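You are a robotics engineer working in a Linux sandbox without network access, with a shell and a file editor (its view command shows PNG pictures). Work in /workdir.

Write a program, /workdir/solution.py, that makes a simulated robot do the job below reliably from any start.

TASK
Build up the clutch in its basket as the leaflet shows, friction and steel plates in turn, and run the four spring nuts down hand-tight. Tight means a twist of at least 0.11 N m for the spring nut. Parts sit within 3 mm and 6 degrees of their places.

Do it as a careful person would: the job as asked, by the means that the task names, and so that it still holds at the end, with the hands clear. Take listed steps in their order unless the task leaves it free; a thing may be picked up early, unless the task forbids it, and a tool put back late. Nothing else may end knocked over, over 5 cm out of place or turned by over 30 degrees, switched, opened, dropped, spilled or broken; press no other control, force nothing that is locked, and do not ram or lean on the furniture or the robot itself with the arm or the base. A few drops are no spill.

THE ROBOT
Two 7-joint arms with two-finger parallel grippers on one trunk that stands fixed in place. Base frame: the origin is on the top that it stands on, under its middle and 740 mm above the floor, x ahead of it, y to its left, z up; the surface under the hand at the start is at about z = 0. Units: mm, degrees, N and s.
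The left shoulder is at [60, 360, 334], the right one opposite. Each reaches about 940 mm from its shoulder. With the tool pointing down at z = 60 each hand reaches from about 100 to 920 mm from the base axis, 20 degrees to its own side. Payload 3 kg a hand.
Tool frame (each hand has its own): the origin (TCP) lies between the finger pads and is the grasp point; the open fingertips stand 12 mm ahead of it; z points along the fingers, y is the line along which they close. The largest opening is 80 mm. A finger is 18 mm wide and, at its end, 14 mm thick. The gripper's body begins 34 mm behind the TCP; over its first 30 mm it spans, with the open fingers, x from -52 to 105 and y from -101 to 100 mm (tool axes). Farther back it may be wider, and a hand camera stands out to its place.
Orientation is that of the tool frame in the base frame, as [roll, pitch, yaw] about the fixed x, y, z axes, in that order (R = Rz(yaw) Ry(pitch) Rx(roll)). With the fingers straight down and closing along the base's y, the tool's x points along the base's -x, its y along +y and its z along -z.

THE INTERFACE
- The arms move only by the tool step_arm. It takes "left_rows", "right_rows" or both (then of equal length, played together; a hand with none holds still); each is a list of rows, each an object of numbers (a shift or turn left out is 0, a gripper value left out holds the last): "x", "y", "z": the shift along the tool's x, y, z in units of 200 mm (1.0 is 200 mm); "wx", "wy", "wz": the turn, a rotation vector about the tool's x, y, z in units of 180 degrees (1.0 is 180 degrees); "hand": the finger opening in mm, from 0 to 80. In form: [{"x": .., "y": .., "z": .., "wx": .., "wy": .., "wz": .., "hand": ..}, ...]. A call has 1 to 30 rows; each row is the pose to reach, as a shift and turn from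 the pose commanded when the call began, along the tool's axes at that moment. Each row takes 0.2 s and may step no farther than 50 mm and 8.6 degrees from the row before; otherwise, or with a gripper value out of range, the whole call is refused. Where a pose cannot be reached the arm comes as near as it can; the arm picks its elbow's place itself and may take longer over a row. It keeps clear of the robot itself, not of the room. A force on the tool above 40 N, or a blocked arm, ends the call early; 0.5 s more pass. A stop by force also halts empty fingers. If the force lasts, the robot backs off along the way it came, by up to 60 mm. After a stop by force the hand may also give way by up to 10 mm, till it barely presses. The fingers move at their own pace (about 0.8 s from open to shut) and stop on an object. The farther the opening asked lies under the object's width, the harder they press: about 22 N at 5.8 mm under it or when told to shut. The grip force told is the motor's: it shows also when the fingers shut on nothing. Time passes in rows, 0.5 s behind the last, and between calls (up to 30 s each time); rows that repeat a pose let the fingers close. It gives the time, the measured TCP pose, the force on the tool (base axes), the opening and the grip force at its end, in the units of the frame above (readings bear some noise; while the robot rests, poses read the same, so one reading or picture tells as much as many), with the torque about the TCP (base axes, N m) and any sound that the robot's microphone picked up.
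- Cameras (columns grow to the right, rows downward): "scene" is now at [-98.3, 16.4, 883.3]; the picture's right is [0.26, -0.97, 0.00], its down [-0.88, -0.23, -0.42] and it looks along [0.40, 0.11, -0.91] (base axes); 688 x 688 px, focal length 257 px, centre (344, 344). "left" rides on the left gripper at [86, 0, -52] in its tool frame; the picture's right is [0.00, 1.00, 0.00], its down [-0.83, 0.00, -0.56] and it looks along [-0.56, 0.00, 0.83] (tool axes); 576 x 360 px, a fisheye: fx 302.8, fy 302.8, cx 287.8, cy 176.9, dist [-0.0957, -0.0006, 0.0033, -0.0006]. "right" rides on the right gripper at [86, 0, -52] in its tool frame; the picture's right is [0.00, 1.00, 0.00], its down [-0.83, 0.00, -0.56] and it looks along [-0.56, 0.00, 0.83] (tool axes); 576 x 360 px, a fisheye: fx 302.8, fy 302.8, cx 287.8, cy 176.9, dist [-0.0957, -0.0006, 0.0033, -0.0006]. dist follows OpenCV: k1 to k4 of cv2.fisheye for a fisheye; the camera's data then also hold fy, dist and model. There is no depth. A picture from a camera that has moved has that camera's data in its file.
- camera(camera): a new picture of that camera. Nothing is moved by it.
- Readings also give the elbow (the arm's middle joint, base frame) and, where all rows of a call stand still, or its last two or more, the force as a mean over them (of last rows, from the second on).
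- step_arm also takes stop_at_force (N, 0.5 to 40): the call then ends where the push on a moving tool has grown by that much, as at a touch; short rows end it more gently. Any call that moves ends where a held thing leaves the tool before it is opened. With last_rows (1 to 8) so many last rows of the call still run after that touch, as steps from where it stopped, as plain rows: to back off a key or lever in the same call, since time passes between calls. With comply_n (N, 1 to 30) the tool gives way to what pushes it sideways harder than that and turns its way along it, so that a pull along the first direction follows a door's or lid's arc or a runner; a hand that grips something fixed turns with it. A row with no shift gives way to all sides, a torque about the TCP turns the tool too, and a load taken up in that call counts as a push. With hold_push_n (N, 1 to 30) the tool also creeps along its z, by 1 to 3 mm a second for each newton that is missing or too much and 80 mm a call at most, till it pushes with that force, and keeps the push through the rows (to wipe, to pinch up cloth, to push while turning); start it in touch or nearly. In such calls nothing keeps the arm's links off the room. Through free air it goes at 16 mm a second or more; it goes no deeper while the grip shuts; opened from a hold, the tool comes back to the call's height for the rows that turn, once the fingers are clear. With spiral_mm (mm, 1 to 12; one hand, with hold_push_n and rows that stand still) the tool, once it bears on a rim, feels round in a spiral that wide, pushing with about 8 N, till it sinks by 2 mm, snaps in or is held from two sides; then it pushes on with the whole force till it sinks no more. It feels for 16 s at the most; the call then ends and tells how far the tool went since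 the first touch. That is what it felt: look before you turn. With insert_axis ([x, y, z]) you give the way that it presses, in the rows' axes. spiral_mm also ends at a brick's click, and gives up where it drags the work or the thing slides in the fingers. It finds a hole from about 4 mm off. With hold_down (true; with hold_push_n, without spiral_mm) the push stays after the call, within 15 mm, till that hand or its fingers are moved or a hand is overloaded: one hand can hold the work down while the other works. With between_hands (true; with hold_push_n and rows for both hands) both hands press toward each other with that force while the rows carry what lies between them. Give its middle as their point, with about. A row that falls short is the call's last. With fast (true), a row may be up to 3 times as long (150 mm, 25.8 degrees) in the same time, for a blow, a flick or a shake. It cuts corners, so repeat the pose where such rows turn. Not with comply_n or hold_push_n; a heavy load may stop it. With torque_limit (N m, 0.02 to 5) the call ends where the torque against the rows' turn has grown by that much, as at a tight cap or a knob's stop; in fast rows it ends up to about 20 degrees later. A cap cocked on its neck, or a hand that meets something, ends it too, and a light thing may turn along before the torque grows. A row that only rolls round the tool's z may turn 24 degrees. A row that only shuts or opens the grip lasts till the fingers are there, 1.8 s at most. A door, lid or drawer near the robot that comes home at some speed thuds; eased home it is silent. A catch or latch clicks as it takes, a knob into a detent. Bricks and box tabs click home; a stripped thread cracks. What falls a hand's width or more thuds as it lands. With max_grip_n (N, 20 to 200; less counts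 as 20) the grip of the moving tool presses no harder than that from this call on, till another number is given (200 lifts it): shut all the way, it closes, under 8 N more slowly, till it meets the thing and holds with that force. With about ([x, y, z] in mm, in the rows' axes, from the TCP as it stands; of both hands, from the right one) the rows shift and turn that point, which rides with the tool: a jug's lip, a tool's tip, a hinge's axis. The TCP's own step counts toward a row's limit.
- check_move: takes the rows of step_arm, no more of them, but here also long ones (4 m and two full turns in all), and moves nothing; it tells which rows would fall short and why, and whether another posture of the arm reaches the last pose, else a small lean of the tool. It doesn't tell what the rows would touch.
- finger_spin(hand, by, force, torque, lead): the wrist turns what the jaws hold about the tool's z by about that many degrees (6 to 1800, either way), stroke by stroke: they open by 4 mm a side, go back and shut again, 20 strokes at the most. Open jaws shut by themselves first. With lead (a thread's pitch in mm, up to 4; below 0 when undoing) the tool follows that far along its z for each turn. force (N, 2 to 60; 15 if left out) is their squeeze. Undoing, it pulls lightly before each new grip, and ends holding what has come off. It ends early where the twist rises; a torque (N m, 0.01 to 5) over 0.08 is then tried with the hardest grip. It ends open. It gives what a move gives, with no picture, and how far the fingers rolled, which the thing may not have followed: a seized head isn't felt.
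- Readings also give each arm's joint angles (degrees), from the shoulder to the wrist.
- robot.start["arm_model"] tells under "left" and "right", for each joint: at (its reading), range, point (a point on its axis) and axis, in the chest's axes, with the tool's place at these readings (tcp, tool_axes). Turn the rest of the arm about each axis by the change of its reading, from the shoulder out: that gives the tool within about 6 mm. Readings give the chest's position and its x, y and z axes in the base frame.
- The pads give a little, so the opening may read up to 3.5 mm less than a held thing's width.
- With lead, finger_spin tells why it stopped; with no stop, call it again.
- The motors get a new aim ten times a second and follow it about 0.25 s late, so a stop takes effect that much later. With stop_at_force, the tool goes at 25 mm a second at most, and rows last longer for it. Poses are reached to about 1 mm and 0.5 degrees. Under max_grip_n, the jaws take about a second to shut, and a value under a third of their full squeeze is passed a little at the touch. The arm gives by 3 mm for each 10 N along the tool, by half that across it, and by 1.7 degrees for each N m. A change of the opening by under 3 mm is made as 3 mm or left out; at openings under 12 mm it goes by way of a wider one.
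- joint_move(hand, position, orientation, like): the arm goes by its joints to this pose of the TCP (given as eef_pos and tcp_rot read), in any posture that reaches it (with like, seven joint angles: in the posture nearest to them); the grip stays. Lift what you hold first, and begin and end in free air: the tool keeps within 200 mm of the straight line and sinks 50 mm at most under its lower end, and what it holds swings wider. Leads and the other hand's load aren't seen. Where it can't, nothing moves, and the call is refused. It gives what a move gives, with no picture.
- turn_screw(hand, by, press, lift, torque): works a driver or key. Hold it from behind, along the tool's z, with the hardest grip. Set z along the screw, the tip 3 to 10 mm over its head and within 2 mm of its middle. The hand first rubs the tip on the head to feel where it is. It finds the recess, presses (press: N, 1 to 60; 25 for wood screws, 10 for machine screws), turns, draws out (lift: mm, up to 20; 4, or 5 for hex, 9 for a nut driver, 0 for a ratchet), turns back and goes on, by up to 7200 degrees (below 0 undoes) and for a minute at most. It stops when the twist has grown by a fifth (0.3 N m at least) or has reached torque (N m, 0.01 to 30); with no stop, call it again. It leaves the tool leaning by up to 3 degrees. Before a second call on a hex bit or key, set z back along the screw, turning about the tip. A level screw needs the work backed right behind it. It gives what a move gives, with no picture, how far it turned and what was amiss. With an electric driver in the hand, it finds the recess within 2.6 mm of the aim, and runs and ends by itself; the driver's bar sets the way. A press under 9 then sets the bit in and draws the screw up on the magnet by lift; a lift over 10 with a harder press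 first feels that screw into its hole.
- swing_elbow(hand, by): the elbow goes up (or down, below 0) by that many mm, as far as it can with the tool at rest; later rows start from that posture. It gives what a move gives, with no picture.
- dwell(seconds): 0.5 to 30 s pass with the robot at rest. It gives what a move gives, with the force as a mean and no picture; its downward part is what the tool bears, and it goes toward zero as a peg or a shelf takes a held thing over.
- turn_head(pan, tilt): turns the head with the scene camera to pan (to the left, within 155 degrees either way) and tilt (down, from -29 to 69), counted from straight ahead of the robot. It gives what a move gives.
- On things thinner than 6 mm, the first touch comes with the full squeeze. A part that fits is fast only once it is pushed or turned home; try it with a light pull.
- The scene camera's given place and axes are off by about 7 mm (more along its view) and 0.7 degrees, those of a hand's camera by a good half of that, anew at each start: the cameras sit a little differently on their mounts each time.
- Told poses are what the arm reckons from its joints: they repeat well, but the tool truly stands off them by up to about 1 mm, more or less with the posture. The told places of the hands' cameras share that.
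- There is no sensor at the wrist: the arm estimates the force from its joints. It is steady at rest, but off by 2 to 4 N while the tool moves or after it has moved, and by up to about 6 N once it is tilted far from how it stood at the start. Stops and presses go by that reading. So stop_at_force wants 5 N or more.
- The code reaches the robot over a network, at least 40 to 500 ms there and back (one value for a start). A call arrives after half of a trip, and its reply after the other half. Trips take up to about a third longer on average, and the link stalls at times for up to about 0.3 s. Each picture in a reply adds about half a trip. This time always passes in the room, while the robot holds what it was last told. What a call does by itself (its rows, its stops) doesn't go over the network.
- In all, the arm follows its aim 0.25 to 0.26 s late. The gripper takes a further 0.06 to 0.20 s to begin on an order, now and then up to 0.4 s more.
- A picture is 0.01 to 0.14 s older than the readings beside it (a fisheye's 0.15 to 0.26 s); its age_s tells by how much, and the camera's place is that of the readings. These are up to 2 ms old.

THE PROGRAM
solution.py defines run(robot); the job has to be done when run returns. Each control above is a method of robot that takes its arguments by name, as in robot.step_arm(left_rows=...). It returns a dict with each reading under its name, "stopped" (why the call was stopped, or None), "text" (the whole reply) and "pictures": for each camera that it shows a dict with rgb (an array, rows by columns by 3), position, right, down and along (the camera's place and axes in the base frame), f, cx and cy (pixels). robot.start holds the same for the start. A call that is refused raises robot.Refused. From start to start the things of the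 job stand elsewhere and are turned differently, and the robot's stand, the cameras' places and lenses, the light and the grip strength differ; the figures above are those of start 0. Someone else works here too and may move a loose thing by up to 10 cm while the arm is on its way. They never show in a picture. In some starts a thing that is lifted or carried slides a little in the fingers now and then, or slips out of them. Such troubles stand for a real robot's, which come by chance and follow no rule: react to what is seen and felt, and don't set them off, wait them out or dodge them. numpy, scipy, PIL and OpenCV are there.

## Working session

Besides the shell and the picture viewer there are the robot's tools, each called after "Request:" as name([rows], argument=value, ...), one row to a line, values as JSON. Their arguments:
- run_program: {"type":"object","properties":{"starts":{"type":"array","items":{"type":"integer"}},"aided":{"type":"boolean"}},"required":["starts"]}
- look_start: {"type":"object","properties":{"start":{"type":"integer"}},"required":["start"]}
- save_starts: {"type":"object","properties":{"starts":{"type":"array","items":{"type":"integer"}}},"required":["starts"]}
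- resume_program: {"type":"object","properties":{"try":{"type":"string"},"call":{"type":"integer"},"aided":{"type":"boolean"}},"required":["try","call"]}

Start 0 reads:
time_s: 0.0
left_eef_pos: [542.8, 278.1, 350.0]
left_tcp_rot: [-180.0, 0.0, -180.0]
left_contact_force: [0.0, 0.0, 0.0]
left_wrist_torque: [0.0, 0.0, 0.0]
left_grip_width: 80.1
left_grip_force: 0.0
left_joint angles: [5.9, -10.7, 3.6, 127.9, 0.7, 62.7, 9.0]
left_elbow: [81.9, 352.9, 660.0]
right_eef_pos: [545.1, -201.6, 348.9]
right_tcp_rot: [180.0, 0.0, -180.0]
right_contact_force: [0.0, 0.0, 0.0]
right_wrist_torque: [0.0, 0.0, 0.0]
right_grip_width: 80.1
right_grip_force: 0.0
right_joint angles: [12.2, -7.1, 5.7, 124.3, 0.8, 62.9, 17.4]
right_elbow: [100.0, -343.0, 658.3]
chest position: [0.0, 0.2, 333.9]
chest axes: [[1.0, 0.0004, 0.0], [-0.0004, 1.0, 0.0], [0.0, 0.0, 1.0]]
head pan, tilt: [14.9, 65.2]
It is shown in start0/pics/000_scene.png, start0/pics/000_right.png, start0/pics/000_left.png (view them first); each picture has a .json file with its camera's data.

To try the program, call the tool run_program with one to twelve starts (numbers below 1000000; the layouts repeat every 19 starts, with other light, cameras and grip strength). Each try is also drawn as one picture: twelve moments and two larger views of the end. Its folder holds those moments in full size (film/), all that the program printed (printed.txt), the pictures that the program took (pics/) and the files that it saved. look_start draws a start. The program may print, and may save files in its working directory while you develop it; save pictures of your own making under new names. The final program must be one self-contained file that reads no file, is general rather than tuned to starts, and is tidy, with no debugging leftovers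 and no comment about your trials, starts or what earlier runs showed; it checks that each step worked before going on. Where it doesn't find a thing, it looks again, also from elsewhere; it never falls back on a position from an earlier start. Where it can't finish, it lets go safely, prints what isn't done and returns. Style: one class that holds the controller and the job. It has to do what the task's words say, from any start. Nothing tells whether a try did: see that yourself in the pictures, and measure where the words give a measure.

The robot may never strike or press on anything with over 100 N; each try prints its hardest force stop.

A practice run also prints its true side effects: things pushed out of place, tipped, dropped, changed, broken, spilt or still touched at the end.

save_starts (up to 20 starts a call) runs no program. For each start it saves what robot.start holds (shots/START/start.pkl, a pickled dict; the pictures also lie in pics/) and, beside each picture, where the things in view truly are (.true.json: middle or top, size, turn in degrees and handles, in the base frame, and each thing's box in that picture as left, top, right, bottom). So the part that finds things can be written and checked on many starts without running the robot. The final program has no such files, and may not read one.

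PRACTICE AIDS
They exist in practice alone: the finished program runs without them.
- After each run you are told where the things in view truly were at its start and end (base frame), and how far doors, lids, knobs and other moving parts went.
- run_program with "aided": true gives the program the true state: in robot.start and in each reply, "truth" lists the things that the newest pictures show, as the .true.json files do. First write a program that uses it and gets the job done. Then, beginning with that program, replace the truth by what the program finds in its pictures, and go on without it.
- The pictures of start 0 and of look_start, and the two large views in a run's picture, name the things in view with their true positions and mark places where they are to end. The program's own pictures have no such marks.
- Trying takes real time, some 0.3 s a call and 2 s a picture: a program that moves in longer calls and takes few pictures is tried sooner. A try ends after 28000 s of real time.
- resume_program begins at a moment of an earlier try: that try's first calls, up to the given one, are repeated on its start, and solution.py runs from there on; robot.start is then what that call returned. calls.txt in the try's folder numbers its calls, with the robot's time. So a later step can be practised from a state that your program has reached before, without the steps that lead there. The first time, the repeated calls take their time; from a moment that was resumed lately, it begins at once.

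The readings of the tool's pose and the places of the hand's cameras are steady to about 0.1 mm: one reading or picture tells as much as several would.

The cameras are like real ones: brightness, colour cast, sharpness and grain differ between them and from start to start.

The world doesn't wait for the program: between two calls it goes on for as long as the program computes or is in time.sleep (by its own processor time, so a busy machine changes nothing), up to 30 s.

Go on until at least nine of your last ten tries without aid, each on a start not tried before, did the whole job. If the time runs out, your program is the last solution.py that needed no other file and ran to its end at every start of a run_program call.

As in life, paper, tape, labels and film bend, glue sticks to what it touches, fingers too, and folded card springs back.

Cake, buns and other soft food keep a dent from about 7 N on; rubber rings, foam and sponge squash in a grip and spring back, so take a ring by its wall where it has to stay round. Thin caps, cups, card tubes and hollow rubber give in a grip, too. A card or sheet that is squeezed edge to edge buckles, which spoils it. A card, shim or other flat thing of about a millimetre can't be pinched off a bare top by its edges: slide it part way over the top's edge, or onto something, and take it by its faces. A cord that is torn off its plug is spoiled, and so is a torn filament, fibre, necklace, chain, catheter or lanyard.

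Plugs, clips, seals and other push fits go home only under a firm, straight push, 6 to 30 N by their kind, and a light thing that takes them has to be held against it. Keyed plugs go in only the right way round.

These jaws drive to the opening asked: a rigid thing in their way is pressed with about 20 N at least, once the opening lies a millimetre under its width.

```bash
cd /workdir; ls -laR . | head -50; nproc; free -g; python3 -c "import cv2, scipy, numpy; print(cv2.__version__, scipy.__version__, numpy.__version__)"
```

```text
.:
total 16
drwxr-xr-x  4 agent agent 4096 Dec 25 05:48 .
drwxr-xr-x 22 root  root  4096 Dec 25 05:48 ..
drwxr-xr-x  2 agent agent 4096 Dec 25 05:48 pics
drwxr-xr-x  3 agent agent 4096 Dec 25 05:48 start0

./pics:
total 8
drwxr-xr-x 2 agent agent 4096 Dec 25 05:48 .
drwxr-xr-x 4 agent agent 4096 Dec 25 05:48 ..

./start0:
total 12
drwxr-xr-x 3 agent agent 4096 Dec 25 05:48 .
drwxr-xr-x 4 agent agent 4096 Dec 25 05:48 ..
drwxr-xr-x 2 agent agent 4096 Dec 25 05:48 pics

./start0/pics:
total 1196
drwxr-xr-x 2 agent agent   4096 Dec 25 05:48 .
drwxr-xr-x 3 agent agent   4096 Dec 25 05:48 ..
-rw-r--r-- 1 agent agent    269 Jan  1  1970 000_left.json
-rw-r--r-- 1 agent agent 344937 Jan  1  1970 000_left.png
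-rw-r--r-- 1 agent agent    270 Jan  1  1970 000_right.json
-rw-r--r-- 1 agent agent 280756 Jan  1  1970 000_right.png
-rw-r--r-- 1 agent agent    192 Jan  1  1970 000_scene.json
-rw-r--r-- 1 agent agent 571638 Jan  1  1970 000_scene.png
2
               total        used        free      shared  buff/cache   available
Mem:               3           0           3           0           0           3
Swap:              0           0           0
4.12.0 1.16.1 2.3.5
```

View /workdir/start0/pics/000_scene.png

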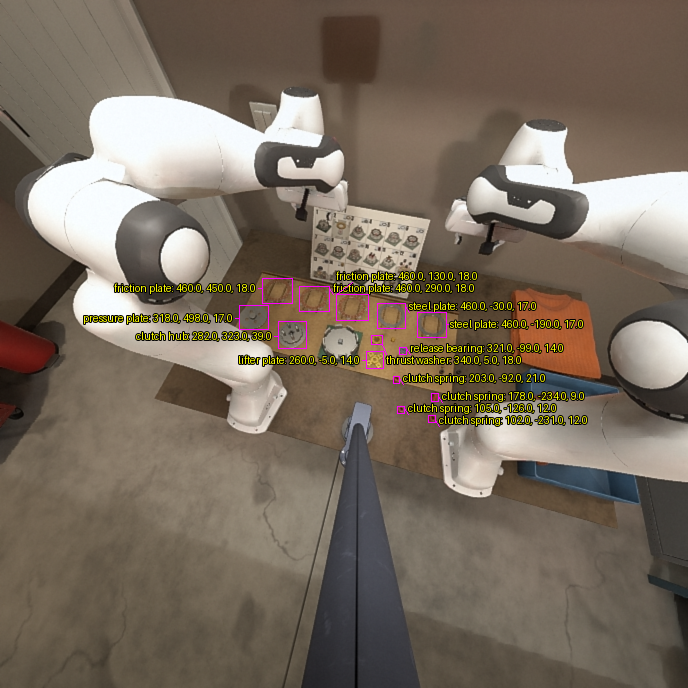

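View /workdir/start0/pics/000_right.png

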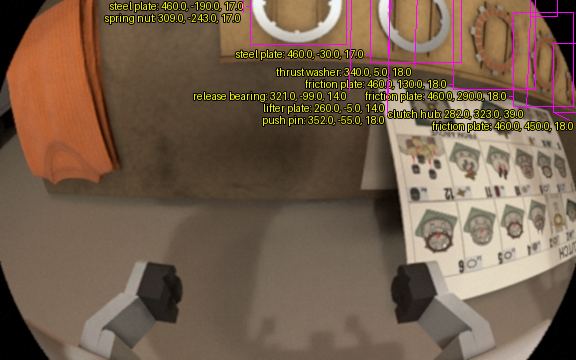

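View /workdir/start0/pics/000_left.png

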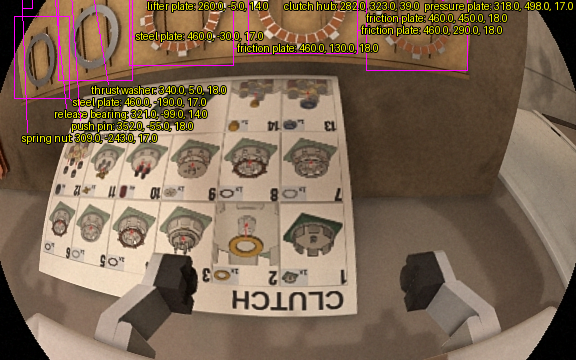

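Request:
save_starts(starts=[0,1,2,3,4,5,6,7,8,9,10,11,12,13,14,15,16,17,18])

```text
shots/0: start.pkl, pics/000_scene.true.json, pics/000_right.true.json, pics/000_left.true.json
shots/1: start.pkl, pics/000_scene.true.json, pics/000_right.true.json, pics/000_left.true.json
shots/2: start.pkl, pics/000_scene.true.json, pics/000_right.true.json, pics/000_left.true.json
shots/3: start.pkl, pics/000_scene.true.json, pics/000_right.true.json, pics/000_left.true.json
shots/4: start.pkl, pics/000_scene.true.json, pics/000_right.true.json, pics/000_left.true.json
shots/5: start.pkl, pics/000_scene.true.json, pics/000_right.true.json, pics/000_left.true.json
shots/6: start.pkl, pics/000_scene.true.json, pics/000_right.true.json, pics/000_left.true.json
shots/7: start.pkl, pics/000_scene.true.json, pics/000_right.true.json, pics/000_left.true.json
shots/8: start.pkl, pics/000_scene.true.json, pics/000_right.true.json, pics/000_left.true.json
shots/9: start.pkl, pics/000_scene.true.json, pics/000_right.true.json, pics/000_left.true.json
shots/10: start.pkl, pics/000_scene.true.json, pics/000_right.true.json, pics/000_left.true.json
shots/11: start.pkl, pics/000_scene.true.json, pics/000_right.true.json, pics/000_left.true.json
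shots/12: start.pkl, pics/000_scene.true.json, pics/000_right.true.json, pics/000_left.true.json
shots/13: start.pkl, pics/000_scene.true.json, pics/000_right.true.json, pics/000_left.true.json
shots/14: start.pkl, pics/000_scene.true.json, pics/000_right.true.json, pics/000_left.true.json
shots/15: start.pkl, pics/000_scene.true.json, pics/000_right.true.json, pics/000_left.true.json
shots/16: start.pkl, pics/000_scene.true.json, pics/000_right.true.json, pics/000_left.true.json
shots/17: start.pkl, pics/000_scene.true.json, pics/000_right.true.json, pics/000_left.true.json
shots/18: start.pkl, pics/000_scene.true.json, pics/000_right.true.json, pics/000_left.true.json
```

```bash
cd /workdir; cat start0/pics/*.json; pip list 2>/dev/null | head -60
```

```text
{"position": [456.6, 278.0, 401.8], "right": [-0.0005, 1.0, -0.0001], "down": [0.8264, 0.0004, 0.563], "along": [0.563, 0.0002, -0.8264], "f": 302.8, "cx": 287.8, "cy": 176.9, "fy": 302.8, "dist": [-0.0957, -0.0006, 0.0033, -0.0006], "model": "fisheye", "age_s": 0.258}{"position": [459.7, -201.9, 400.6], "right": [-0.0012, 1.0, -0.0004], "down": [0.8265, 0.0012, 0.563], "along": [0.563, 0.0004, -0.8265], "f": 302.8, "cx": 287.8, "cy": 176.9, "fy": 302.8, "dist": [-0.0957, -0.0006, 0.0033, -0.0006], "model": "fisheye", "age_s": 0.199}{"position": [-98.3, 16.4, 883.3], "right": [0.2579, -0.9662, 0.0], "down": [-0.8773, -0.2342, -0.4189], "along": [0.4047, 0.108, -0.908], "f": 256.7, "cx": 344.0, "cy": 344.0, "age_s": 0.043}
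```

```bash
cd /workdir; cat shots/0/pics/000_scene.true.json; echo; ls shots/0 shots/0/pics; python3 -c "
import pickle
d=pickle.load(open('shots/0/start.pkl','rb'))
for k,v in d.items():
    if k=='pictures':
        for c,p in v.items(): print(c,{a:(b if a!='rgb' else b.shape) for a,b in p.items()})
    else: print(k,':',v)
"
```

```text
{"time_s": 0.0, "things": [{"name": "thrust washer", "centre": [340.0, 5.0, 18.0], "size": [38.0, 38.0, 3.0], "yaw": -90.0, "tilt": 0, "foot_top_z": [16.0, 19.0], "box": [371, 335, 382, 344]}, {"name": "clutch hub", "centre": [282.0, 323.0, 39.0], "size": [110.0, 110.0, 59.0], "yaw": 170.0, "tilt": 0, "foot_top_z": [9.0, 68.0], "box": [278, 321, 306, 348]}, {"name": "friction plate", "centre": [460.0, 450.0, 18.0], "size": [127.0, 127.0, 3.0], "yaw": -90.0, "tilt": 0, "foot_top_z": [16.0, 19.0], "box": [262, 278, 292, 303]}, {"name": "steel plate", "centre": [460.0, -30.0, 17.0], "size": [111.0, 111.0, 2.0], "yaw": -90.0, "tilt": 0, "foot_top_z": [16.0, 18.0], "box": [377, 303, 405, 328]}, {"name": "friction plate", "centre": [460.0, 290.0, 18.0], "size": [127.0, 127.0, 3.0], "yaw": -90.0, "tilt": 0, "foot_top_z": [16.0, 19.0], "box": [299, 286, 329, 311]}, {"name": "steel plate", "centre": [460.0, -190.0, 17.0], "size": [111.0, 111.0, 2.0], "yaw": -90.0, "tilt": 0, "foot_top_z": [16.0, 18.0], "box": [417, 312, 446, 337]}, {"name": "friction plate", "centre": [460.0, 130.0, 18.0], "size": [127.0, 127.0, 3.0], "yaw": -90.0, "tilt": 0, "foot_top_z": [16.0, 19.0], "box": [336, 294, 368, 320]}, {"name": "pressure plate", "centre": [318.0, 498.0, 17.0], "size": [111.0, 111.0, 16.0], "yaw": 87.0, "tilt": 0, "foot_top_z": [9.0, 25.0], "box": [239, 305, 268, 329]}, {"name": "lifter plate", "centre": [260.0, -5.0, 14.0], "size": [58.0, 58.0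, 10.0], "yaw": -90.0, "tilt": 0, "foot_top_z": [9.0, 19.0], "box": [366, 351, 383, 368]}, {"name": "clutch spring", "centre": [203.0, -92.0, 21.0], "size": [18.0, 18.0, 24.0], "yaw": -116.0, "tilt": 0, "foot_top_z": [9.0, 33.0], "box": [393, 376, 399, 383]}, {"name": "clutch spring", "centre": [102.0, -231.0, 12.0], "size": [18.0, 18.0, 24.0], "yaw": -36.0, "tilt": 0, "foot_top_z": [0.0, 24.0], "box": [428, 415, 435, 422]}, {"name": "clutch spring", "centre": [178.0, -234.0, 9.0], "size": [18.0, 18.0, 24.0], "yaw": 90.0, "tilt": 90, "foot_top_z": [-2.0, 20.0], "box": [431, 393, 438, 401]}, {"name": "clutch spring", "centre": [105.0, -126.0, 12.0], "size": [18.0, 18.0, 24.0], "yaw": -68.0, "tilt": 0, "foot_top_z": [0.0, 24.0], "box": [397, 406, 404, 413]}, {"name": "release bearing", "centre": [321.0, -99.0, 14.0], "size": [26.0, 26.0, 9.0], "yaw": -180.0, "tilt": 0, "foot_top_z": [9.0, 18.0], "box": [399, 347, 406, 354]}, {"name": "push pin", "centre": [352.0, -55.0, 18.0], "size": [16.0, 16.0, 18.0], "yaw": -16.0, "tilt": 0, "foot_top_z": [9.0, 27.0]}, {"name": "spring nut", "centre": [309.0, -243.0, 17.0], "size": [16.0, 16.0, 15.0], "yaw": -23.0, "tilt": 0, "foot_top_z": [9.0, 24.0]}]}
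shots/0:
pics
start.pkl

shots/0/pics:
000_left.json
000_left.png
000_left.true.json
000_right.json
000_right.png
000_right.true.json
000_scene.json
000_scene.png
000_scene.true.json
stopped : None
text : time_s: 0.0
left_eef_pos: [542.8, 278.1, 350.0]
left_tcp_rot: [-180.0, 0.0, -180.0]
left_contact_force: [0.0, 0.0, 0.0]
left_wrist_torque: [0.0, 0.0, 0.0]
left_grip_width: 80.1
left_grip_force: 0.0
left_joint angles: [5.9, -10.7, 3.6, 127.9, 0.7, 62.7, 9.0]
left_elbow: [81.9, 352.9, 660.0]
right_eef_pos: [545.1, -201.6, 348.9]
right_tcp_rot: [180.0, 0.0, -180.0]
right_contact_force: [0.0, 0.0, 0.0]
right_wrist_torque: [0.0, 0.0, 0.0]
right_grip_width: 80.1
right_grip_force: 0.0
right_joint angles: [12.2, -7.1, 5.7, 124.3, 0.8, 62.9, 17.4]
right_elbow: [100.0, -343.0, 658.3]
chest position: [0.0, 0.2, 333.9]
chest axes: [[1.0, 0.0004, 0.0], [-0.0004, 1.0, 0.0], [0.0, 0.0, 1.0]]
head pan, tilt: [14.9, 65.2]
time_s : 0.0
left_eef_pos : [542.8, 278.1, 350.0]
left_tcp_rot : [-180.0, 0.0, -180.0]
left_contact_force : [0.0, 0.0, 0.0]
left_wrist_torque : [0.0, 0.0, 0.0]
left_grip_width : 80.1
left_grip_force : 0.0
left_joint angles : [5.9, -10.7, 3.6, 127.9, 0.7, 62.7, 9.0]
left_elbow : [81.9, 352.9, 660.0]
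right_eef_pos : [545.1, -201.6, 348.9]
right_tcp_rot : [180.0, 0.0, -180.0]
right_contact_force : [0.0, 0.0, 0.0]
right_wrist_torque : [0.0, 0.0, 0.0]
right_grip_width : 80.1
right_grip_force : 0.0
right_joint angles : [12.2, -7.1, 5.7, 124.3, 0.8, 62.9, 17.4]
right_elbow : [100.0, -343.0, 658.3]
chest position : [0.0, 0.2, 333.9]
chest axes : [[1.0, 0.0004, 0.0], [-0.0004, 1.0, 0.0], [0.0, 0.0, 1.0]]
head pan, tilt : [14.9, 65.2]
scene {'position': array([-98.3,  16.4, 883.3]), 'right': array([ 0.2579, -0.9662,  0.    ]), 'down': array([-0.8773, -0.2342, -0.4189]), 'along': array([ 0.4047,  0.108 , -0.908 ]), 'f': 256.7, 'cx': 344.0, 'cy': 344.0, 'age_s': 0.043, 'rgb': (688, 688, 3)}
right {'position': array([ 459.7, -201.9,  400.6]), 'right': array([-1.2e-03,  1.0e+00, -4.0e-04]), 'down': array([0.8265, 0.0012, 0.563 ]), 'along': array([ 5.630e-01,  4.000e-04, -8.265e-01]), 'f': 302.8, 'cx': 287.8, 'cy': 176.9, 'fy': 302.8, 'dist': array([-0.0957, -0.0006,  0.0033, -0.0006]), 'model': 'fisheye', 'age_s': 0.199, 'rgb': (360, 576, 3)}
left {'position': array([456.6, 278. , 401.8]), 'right': array([-5.e-04,  1.e+00, -1.e-04]), 'down': array([8.264e-01, 4.000e-04, 5.630e-01]), 'along': array([ 5.630e-01,  2.000e-04, -8.264e-01]), 'f': 302.8, 'cx': 287.8, 'cy': 176.9, 'fy': 302.8, 'dist': array([-0.0957, -0.0006,  0.0033, -0.0006]), 'model': 'fisheye', 'age_s': 0.258, 'rgb': (360, 576, 3)}
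arm_model : {'left': {'at': [5.86, -10.67, 3.62, 127.93, 0.72, 62.72, 9.05], 'range': [[-164.0, 164.0], [-99.0, 99.0], [-164.0, 164.0], [6.0, 174.0], [-164.0, 164.0], [-33.0, 179.0], [-209.0, 119.0]], 'point': [[60.0, 360.0, 0.0], [60.0, 360.0, 0.0], [1.8, 366.0, 310.6], [81.8, 352.5, 325.8], [455.9, 291.7, 223.1], [455.9, 291.7, 223.1], [542.8, 277.9, 116.1]], 'axis': [[0.0, 0.0, -1.0], [0.102, 0.9948, 0.0], [0.1842, -0.0189, -0.9827], [0.1636, 0.9865, 0.0117], [-0.8777, 0.1401, 0.4583], [0.1579, 0.9875, 0.0005], [0.0, -0.0005, 1.0]], 'slides': [False, False, False, False, False, False, False], 'tcp': [542.8, 277.9, 16.1], 'tool_axes': [[-1.0, 0.0006, 0.0], [0.0006, 1.0, 0.0005], [0.0, 0.0005, -1.0]]}, 'right': {'at': [12.16, -7.14, 5.69, 124.26, 0.8, 62.85, 17.41], 'range': [[-164.0, 164.0], [-99.0, 99.0], [-164.0, 164.0], [6.0, 174.0], [-164.0, 164.0], [-33.0, 179.0], [-209.0, 119.0]], 'point': [[60.0, -360.0, 0.0], [60.0, -360.0, 0.0], [21.6, -368.3, 313.6], [99.5, -343.1, 323.8], [461.1, -228.3, 222.0], [461.1, -228.3, 222.0], [545.0, -201.9, 115.0]], 'axis': [[0.0, 0.0, 1.0], [-0.2106, 0.9776, 0.0], [-0.1215, -0.0262, 0.9922], [-0.3057, 0.952, -0.0123], [0.8489, 0.2667, -0.4563], [-0.2997, 0.954, 0.0002], [-0.0001, 0.0001, -1.0]], 'slides': [False, False, False, False, False, False, False], 'tcp': [545.0, -201.9, 15.0], 'tool_axes': [[-1.0, -0.0004, 0.0001], [-0.0004, 1.0, 0.0001], [-0.0001, 0.0001, -1.0]]}}
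```

```bash
cd /workdir; python3 -c "
import json,pickle
for s in range(19):
    seen={}
    for c in ['scene','left','right']:
        d=json.load(open(f'shots/{s}/pics/000_{c}.true.json'))
        for t in d['things']:
            seen[(t['name'],tuple(t['centre']))]=t
    st=pickle.load(open(f'shots/{s}/start.pkl','rb'))
    print('START',s, st['left_eef_pos'], st['right_eef_pos'], st['head pan, tilt'], st['pictures']['scene']['position'], st['chest position'])
    for k in sorted(seen):
        t=seen[k]
        print('   ',t['name'],t['centre'],t['size'],t['yaw'],t['tilt'],t['foot_top_z'],{a:b for a,b in t.items() if a not in ('name','centre','size','yaw','tilt','foot_top_z','box')} or '')
" > all_truth.txt; head -120 all_truth.txt; grep START all_truth.txt
```

```text
START 0 [542.8, 278.1, 350.0] [545.1, -201.6, 348.9] [14.9, 65.2] [-98.3  16.4 883.3] [0.0, 0.2, 333.9]
    clutch hub [282.0, 323.0, 39.0] [110.0, 110.0, 59.0] 170.0 0 [9.0, 68.0] 
    clutch spring [102.0, -231.0, 12.0] [18.0, 18.0, 24.0] -36.0 0 [0.0, 24.0] 
    clutch spring [105.0, -126.0, 12.0] [18.0, 18.0, 24.0] -68.0 0 [0.0, 24.0] 
    clutch spring [178.0, -234.0, 9.0] [18.0, 18.0, 24.0] 90.0 90 [-2.0, 20.0] 
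    clutch spring [203.0, -92.0, 21.0] [18.0, 18.0, 24.0] -116.0 0 [9.0, 33.0] 
    friction plate [460.0, 130.0, 18.0] [127.0, 127.0, 3.0] -90.0 0 [16.0, 19.0] 
    friction plate [460.0, 290.0, 18.0] [127.0, 127.0, 3.0] -90.0 0 [16.0, 19.0] 
    friction plate [460.0, 450.0, 18.0] [127.0, 127.0, 3.0] -90.0 0 [16.0, 19.0] 
    lifter plate [260.0, -5.0, 14.0] [58.0, 58.0, 10.0] -90.0 0 [9.0, 19.0] 
    pressure plate [318.0, 498.0, 17.0] [111.0, 111.0, 16.0] 87.0 0 [9.0, 25.0] 
    push pin [352.0, -55.0, 18.0] [16.0, 16.0, 18.0] -16.0 0 [9.0, 27.0] 
    release bearing [321.0, -99.0, 14.0] [26.0, 26.0, 9.0] -180.0 0 [9.0, 18.0] 
    spring nut [309.0, -243.0, 17.0] [16.0, 16.0, 15.0] -23.0 0 [9.0, 24.0] 
    steel plate [460.0, -190.0, 17.0] [111.0, 111.0, 2.0] -90.0 0 [16.0, 18.0] 
    steel plate [460.0, -30.0, 17.0] [111.0, 111.0, 2.0] -90.0 0 [16.0, 18.0] 
    thrust washer [340.0, 5.0, 18.0] [38.0, 38.0, 3.0] -90.0 0 [16.0, 19.0] 
START 1 [481.5, 214.0, 320.3] [635.0, -218.7, 314.2] [13.5, 66.4] [-98.1  14.9 878.6] [-0.1, 0.1, 334.0]
    clutch hub [243.0, 290.0, 39.0] [110.0, 110.0, 59.0] 180.0 0 [9.0, 68.0] 
    clutch spring [207.0, -145.0, 21.0] [18.0, 18.0, 24.0] 162.0 0 [9.0, 33.0] 
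    clutch spring [269.0, -207.0, 21.0] [18.0, 18.0, 24.0] -47.0 0 [9.0, 33.0] 
    clutch spring [286.0, -305.0, 12.0] [18.0, 18.0, 24.0] 36.0 0 [0.0, 24.0] 
    clutch spring [316.0, -125.0, 21.0] [18.0, 18.0, 24.0] -178.0 0 [9.0, 33.0] 
    friction plate [460.0, 130.0, 18.0] [127.0, 127.0, 3.0] -90.0 0 [16.0, 19.0] 
    friction plate [460.0, 290.0, 18.0] [127.0, 127.0, 3.0] -90.0 0 [16.0, 19.0] 
    friction plate [460.0, 450.0, 18.0] [127.0, 127.0, 3.0] -90.0 0 [16.0, 19.0] 
    lifter plate [260.0, -5.0, 14.0] [58.0, 58.0, 10.0] -90.0 0 [9.0, 19.0] 
    pressure plate [277.0, 512.0, 17.0] [111.0, 111.0, 16.0] 95.0 0 [9.0, 25.0] 
    push pin [367.0, -164.0, 18.0] [16.0, 16.0, 18.0] 18.0 0 [9.0, 27.0] 
    release bearing [355.0, -105.0, 14.0] [26.0, 26.0, 9.0] -90.0 0 [9.0, 18.0] 
    spring nut [276.0, -163.0, 17.0] [16.0, 16.0, 15.0] -53.0 0 [9.0, 24.0] 
    steel plate [460.0, -190.0, 17.0] [111.0, 111.0, 2.0] -90.0 0 [16.0, 18.0] 
    steel plate [460.0, -30.0, 17.0] [111.0, 111.0, 2.0] -90.0 0 [16.0, 18.0] 
    thrust washer [340.0, 5.0, 18.0] [38.0, 38.0, 3.0] -90.0 0 [16.0, 19.0] 
START 2 [559.7, 264.9, 313.3] [602.8, -254.9, 321.5] [8.5, 68.8] [-101.7    8.7  879.5] [0.0, -0.1, 334.0]
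    clutch hub [309.0, 289.0, 39.0] [110.0, 110.0, 59.0] -153.0 0 [9.0, 68.0] 
    clutch spring [129.0, -99.0, 12.0] [18.0, 18.0, 24.0] 153.0 0 [0.0, 24.0] 
    clutch spring [159.0, -178.0, 12.0] [18.0, 18.0, 24.0] -117.0 0 [0.0, 24.0] 
    clutch spring [219.0, -99.0, 21.0] [18.0, 18.0, 24.0] 120.0 0 [9.0, 33.0] 
    clutch spring [280.0, -260.0, 21.0] [18.0, 18.0, 24.0] -47.0 0 [9.0, 33.0] 
    friction plate [460.0, 130.0, 18.0] [127.0, 127.0, 3.0] -90.0 0 [16.0, 19.0] 
    friction plate [460.0, 290.0, 18.0] [127.0, 127.0, 3.0] -90.0 0 [16.0, 19.0] 
    friction plate [460.0, 450.0, 18.0] [127.0, 127.0, 3.0] -90.0 0 [16.0, 19.0] 
    lifter plate [260.0, -5.0, 14.0] [58.0, 58.0, 10.0] -90.0 0 [9.0, 19.0] 
    pressure plate [258.0, 446.0, 17.0] [111.0, 111.0, 16.0] 85.0 0 [9.0, 25.0] 
    push pin [313.0, -64.0, 18.0] [16.0, 16.0, 18.0] 63.0 0 [9.0, 27.0] 
    release bearing [355.0, -91.0, 14.0] [26.0, 26.0, 9.0] 105.0 0 [9.0, 18.0] 
    spring nut [46.0, -132.0, 8.0] [16.0, 16.0, 15.0] 87.0 0 [0.0, 15.0] 
    steel plate [460.0, -190.0, 17.0] [111.0, 111.0, 2.0] -90.0 0 [16.0, 18.0] 
    steel plate [460.0, -30.0, 17.0] [111.0, 111.0, 2.0] -90.0 0 [16.0, 18.0] 
    thrust washer [340.0, 5.0, 18.0] [38.0, 38.0, 3.0] -90.0 0 [16.0, 19.0] 
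START 3 [499.8, 220.5, 284.5] [495.3, -202.1, 288.9] [14.3, 66.0] [-99.2  15.4 882.5] [-0.2, 0.0, 333.9]
    clutch hub [232.0, 284.0, 39.0] [110.0, 110.0, 59.0] 159.0 0 [9.0, 68.0] 
    clutch spring [90.0, -135.0, 12.0] [18.0, 18.0, 24.0] 24.0 0 [0.0, 24.0] 
    clutch spring [173.0, -103.0, 12.0] [18.0, 18.0, 24.0] 105.0 0 [0.0, 24.0] 
    clutch spring [215.0, -216.0, 21.0] [18.0, 18.0, 24.0] 6.0 0 [9.0, 33.0] 
    clutch spring [226.0, -288.0, 21.0] [18.0, 18.0, 24.0] 122.0 0 [9.0, 33.0] 
    friction plate [460.0, 130.0, 18.0] [127.0, 127.0, 3.0] -90.0 0 [16.0, 19.0] 
    friction plate [460.0, 290.0, 18.0] [127.0, 127.0, 3.0] -90.0 0 [16.0, 19.0] 
    friction plate [460.0, 450.0, 18.0] [127.0, 127.0, 3.0] -90.0 0 [16.0, 19.0] 
    lifter plate [260.0, -5.0, 14.0] [58.0, 58.0, 10.0] -90.0 0 [9.0, 19.0] 
    pressure plate [238.0, 463.0, 17.0] [111.0, 111.0, 16.0] -137.0 0 [9.0, 25.0] 
    push pin [327.0, -102.0, 18.0] [16.0, 16.0, 18.0] -36.0 0 [9.0, 27.0] 
    release bearing [372.0, -130.0, 14.0] [26.0, 26.0, 9.0] 72.0 0 [9.0, 18.0] 
    spring nut [261.0, -107.0, 17.0] [16.0, 16.0, 15.0] 116.0 0 [9.0, 24.0] 
    steel plate [460.0, -190.0, 17.0] [111.0, 111.0, 2.0] -90.0 0 [16.0, 18.0] 
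    steel plate [460.0, -30.0, 17.0] [111.0, 111.0, 2.0] -90.0 0 [16.0, 18.0] 
    thrust washer [340.0, 5.0, 18.0] [38.0, 38.0, 3.0] -90.0 0 [16.0, 19.0] 
START 4 [530.9, 224.4, 293.3] [518.3, -221.5, 368.8] [9.9, 64.3] [-95.9  11.1 884.4] [-0.0, -0.1, 333.9]
    clutch hub [272.0, 333.0, 39.0] [110.0, 110.0, 59.0] 88.0 0 [9.0, 68.0] 
    clutch spring [181.0, -243.0, 9.0] [18.0, 18.0, 24.0] -90.0 90 [-2.0, 20.0] 
    clutch spring [201.0, -92.0, 21.0] [18.0, 18.0, 24.0] 58.0 0 [9.0, 33.0] 
    clutch spring [279.0, -191.0, 21.0] [18.0, 18.0, 24.0] 172.0 0 [9.0, 33.0] 
    clutch spring [318.0, -308.0, 12.0] [18.0, 18.0, 24.0] -13.0 0 [0.0, 24.0] 
    friction plate [460.0, 130.0, 18.0] [127.0, 127.0, 3.0] -90.0 0 [16.0, 19.0] 
    friction plate [460.0, 290.0, 18.0] [127.0, 127.0, 3.0] -90.0 0 [16.0, 19.0] 
    friction plate [460.0, 450.0, 18.0] [127.0, 127.0, 3.0] -90.0 0 [16.0, 19.0] 
    lifter plate [260.0, -5.0, 14.0] [58.0, 58.0, 10.0] -90.0 0 [9.0, 19.0] 
    pressure plate [323.0, 498.0, 17.0] [111.0, 111.0, 16.0] 92.0 0 [9.0, 25.0] 
    push pin [466.0, -110.0, 18.0] [16.0, 16.0, 18.0] -131.0 0 [9.0, 27.0] 
    release bearing [355.0, -105.0, 14.0] [26.0, 26.0, 9.0] -90.0 0 [9.0, 18.0] 
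    spring nut [79.0, -241.0, 8.0] [16.0, 16.0, 15.0] -16.0 0 [0.0, 15.0] 
    steel plate [460.0, -190.0, 17.0] [111.0, 111.0, 2.0] -90.0 0 [16.0, 18.0] 
    steel plate [460.0, -30.0, 17.0] [111.0, 111.0, 2.0] -90.0 0 [16.0, 18.0] 
    thrust washer [340.0, 5.0, 18.0] [38.0, 38.0, 3.0] -90.0 0 [16.0, 19.0] 
START 5 [529.5, 182.3, 268.1] [621.7, -319.3, 344.7] [15.9, 63.8] [-96.8  18.  884.9] [0.0, 0.0, 334.1]
    clutch hub [308.0, 290.0, 39.0] [110.0, 110.0, 59.0] -109.0 0 [9.0, 68.0] 
    clutch leaflet [657.0, 119.0, 133.0] [420.0, 193.0, 265.0] -89.0 0 [0.0, 265.0] 
    clutch spring [152.0, -254.0, 12.0] [18.0, 18.0, 24.0] -134.0 0 [0.0, 24.0] 
    clutch spring [257.0, -123.0, 21.0] [18.0, 18.0, 24.0] -48.0 0 [9.0, 33.0] 
    clutch spring [259.0, -254.0, 21.0] [18.0, 18.0, 24.0] -161.0 0 [9.0, 33.0] 
    clutch spring [312.0, -281.0, 21.0] [18.0, 18.0, 24.0] 104.0 0 [9.0, 33.0] 
    friction plate [460.0, 130.0, 18.0] [127.0, 127.0, 3.0] -90.0 0 [16.0, 19.0] 
    friction plate [460.0, 290.0, 18.0] [127.0, 127.0, 3.0] -90.0 0 [16.0, 19.0] 
    friction plate [460.0, 450.0, 18.0] [127.0, 127.0, 3.0] -90.0 0 [16.0, 19.0] 
    lifter plate [260.0, -5.0, 14.0] [58.0, 58.0, 10.0] -90.0 0 [9.0, 19.0] 
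    pressure plate [248.0, 525.0, 17.0] [111.0, 111.0, 16.0] 47.0 0 [9.0, 25.0] 
    push pin [338.0, -235.0, 18.0] [16.0, 16.0, 18.0] 29.0 0 [9.0, 27.0] 
    release bearing [350.0, -46.0, 14.0] [26.0, 26.0, 9.0] -6.0 0 [9.0, 18.0] 
    steel plate [460.0, -190.0, 17.0] [111.0, 111.0, 2.0] -90.0 0 [16.0, 18.0] 
    steel plate [460.0, -30.0, 17.0] [111.0, 111.0, 2.0] -90.0 0 [16.0, 18.0] 
    thrust washer [340.0, 5.0, 18.0] [38.0, 38.0, 3.0] -90.0 0 [16.0, 19.0] 
START 6 [591.9, 343.6, 358.4] [593.5, -236.5, 279.6] [12.6, 64.7] [-97.1  14.  883.9] [0.1, -0.0, 333.9]
    clutch hub [233.0, 312.0, 39.0] [110.0, 110.0, 59.0] 89.0 0 [9.0, 68.0] 
    clutch spring [131.0, -189.0, 12.0] [18.0, 18.0, 24.0] -143.0 0 [0.0, 24.0] 
    clutch spring [201.0, -203.0, 21.0] [18.0, 18.0, 24.0] 161.0 0 [9.0, 33.0] 
    clutch spring [259.0, -241.0, 21.0] [18.0, 18.0, 24.0] 167.0 0 [9.0, 33.0] 
    clutch spring [296.0, -289.0, 21.0] [18.0, 18.0, 24.0] 102.0 0 [9.0, 33.0] 
    friction plate [460.0, 130.0, 18.0] [127.0, 127.0, 3.0] -90.0 0 [16.0, 19.0] 
    friction plate [460.0, 290.0, 18.0] [127.0, 127.0, 3.0] -90.0 0 [16.0, 19.0] 
    friction plate [460.0, 450.0, 18.0] [127.0, 127.0, 3.0] -90.0 0 [16.0, 19.0] 
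    lifter plate [260.0, -5.0, 14.0] [58.0, 58.0, 10.0] -90.0 0 [9.0, 19.0] 
    pressure plate [262.0, 510.0, 17.0] [111.0, 111.0, 16.0] -35.0 0 [9.0, 25.0] 
    push pin [338.0, -169.0, 18.0] [16.0, 16.0, 18.0] -1.0 0 [9.0, 27.0] 
    release bearing [359.0, -68.0, 14.0] [26.0, 26.0, 9.0] -27.0 0 [9.0, 18.0] 
    spring nut [181.0, -88.0, 8.0] [16.0, 16.0, 15.0] 90.0 90 [-3.0, 19.0] 
    steel plate [460.0, -190.0, 17.0] [111.0, 111.0, 2.0] -90.0 0 [16.0, 18.0] 
    steel plate [460.0, -30.0, 17.0] [111.0, 111.0, 2.0] -90.0 0 [16.0, 18.0] 
    thrust washer [340.0, 5.0, 18.0] [38.0, 38.0, 3.0] -90.0 0 [16.0, 19.0] 
START 7 [613.6, 257.9, 316.7] [558.0, -275.4, 367.4] [17.4, 68.8] [-103.9   17.6  879.6] [0.1, -0.1, 333.9]
START 0 [542.8, 278.1, 350.0] [545.1, -201.6, 348.9] [14.9, 65.2] [-98.3  16.4 883.3] [0.0, 0.2, 333.9]
START 1 [481.5, 214.0, 320.3] [635.0, -218.7, 314.2] [13.5, 66.4] [-98.1  14.9 878.6] [-0.1, 0.1, 334.0]
START 2 [559.7, 264.9, 313.3] [602.8, -254.9, 321.5] [8.5, 68.8] [-101.7    8.7  879.5] [0.0, -0.1, 334.0]
START 3 [499.8, 220.5, 284.5] [495.3, -202.1, 288.9] [14.3, 66.0] [-99.2  15.4 882.5] [-0.2, 0.0, 333.9]
START 4 [530.9, 224.4, 293.3] [518.3, -221.5, 368.8] [9.9, 64.3] [-95.9  11.1 884.4] [-0.0, -0.1, 333.9]
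START 5 [529.5, 182.3, 268.1] [621.7, -319.3, 344.7] [15.9, 63.8] [-96.8  18.  884.9] [0.0, 0.0, 334.1]
START 6 [591.9, 343.6, 358.4] [593.5, -236.5, 279.6] [12.6, 64.7] [-97.1  14.  883.9] [0.1, -0.0, 333.9]
START 7 [613.6, 257.9, 316.7] [558.0, -275.4, 367.4] [17.4, 68.8] [-103.9   17.6  879.6] [0.1, -0.1, 333.9]
START 8 [617.8, 257.2, 344.3] [494.0, -230.4, 357.7] [18.0, 64.9] [-98.9  19.9 883.7] [0.0, -0.0, 334.1]
START 9 [567.4, 202.6, 326.8] [481.1, -191.3, 355.5] [14.7, 65.6] [-98.7  16.1 883. ] [0.0, -0.1, 334.0]
START 10 [526.9, 302.7, 268.5] [506.5, -146.4, 289.9] [19.2, 62.2] [-96.   22.3 886.7] [-0.1, 0.1, 334.0]
START 11 [619.3, 161.1, 360.6] [641.7, -243.2, 297.9] [12.1, 68.8] [-102.4   12.3  879.6] [-0.0, 0.0, 334.0]
START 12 [578.8, 350.7, 347.4] [629.1, -288.4, 284.2] [20.9, 67.2] [-102.9   21.8  881.2] [-0.1, 0.1, 334.0]
START 13 [552.8, 240.7, 293.4] [559.5, -249.1, 280.0] [14.4, 67.1] [-100.7   15.2  881.4] [-0.1, 0.0, 334.1]
START 14 [608.7, 208.5, 351.2] [544.5, -241.6, 268.1] [17.1, 68.8] [-103.7   17.2  879.6] [0.0, 0.1, 333.9]
START 15 [607.3, 333.3, 362.4] [636.2, -274.7, 263.1] [9.0, 68.8] [-101.9    9.2  879.5] [0.1, -0.1, 334.0]
START 16 [633.6, 186.0, 258.7] [565.5, -340.9, 330.0] [13.4, 68.8] [-102.7   13.6  879.5] [-0.0, -0.1, 333.9]
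START 17 [586.5, 263.9, 342.8] [593.5, -317.6, 273.2] [14.3, 66.2] [-99.4  15.4 882.3] [-0.1, 0.0, 334.1]
START 18 [533.7, 169.8, 269.4] [527.0, -190.3, 260.3] [13.1, 67.7] [-101.2   13.6  880.7] [0.2, -0.2, 334.0]
```

```bash
cd /workdir; mkdir -p v; python3 -c "
import cv2, numpy as np
ims=[]
for s in range(12):
    im=cv2.imread(f'shots/{s}/pics/000_scene.png')
    im=im[180:500,170:570].copy()
    cv2.putText(im,str(s),(5,20),0,0.7,(0,255,255),2)
    ims.append(im)
cv2.imwrite('v/a.png',np.vstack([np.hstack(ims[i*4:i*4+4]) for i in range(3)]))
"
```

```text
(no output)
```

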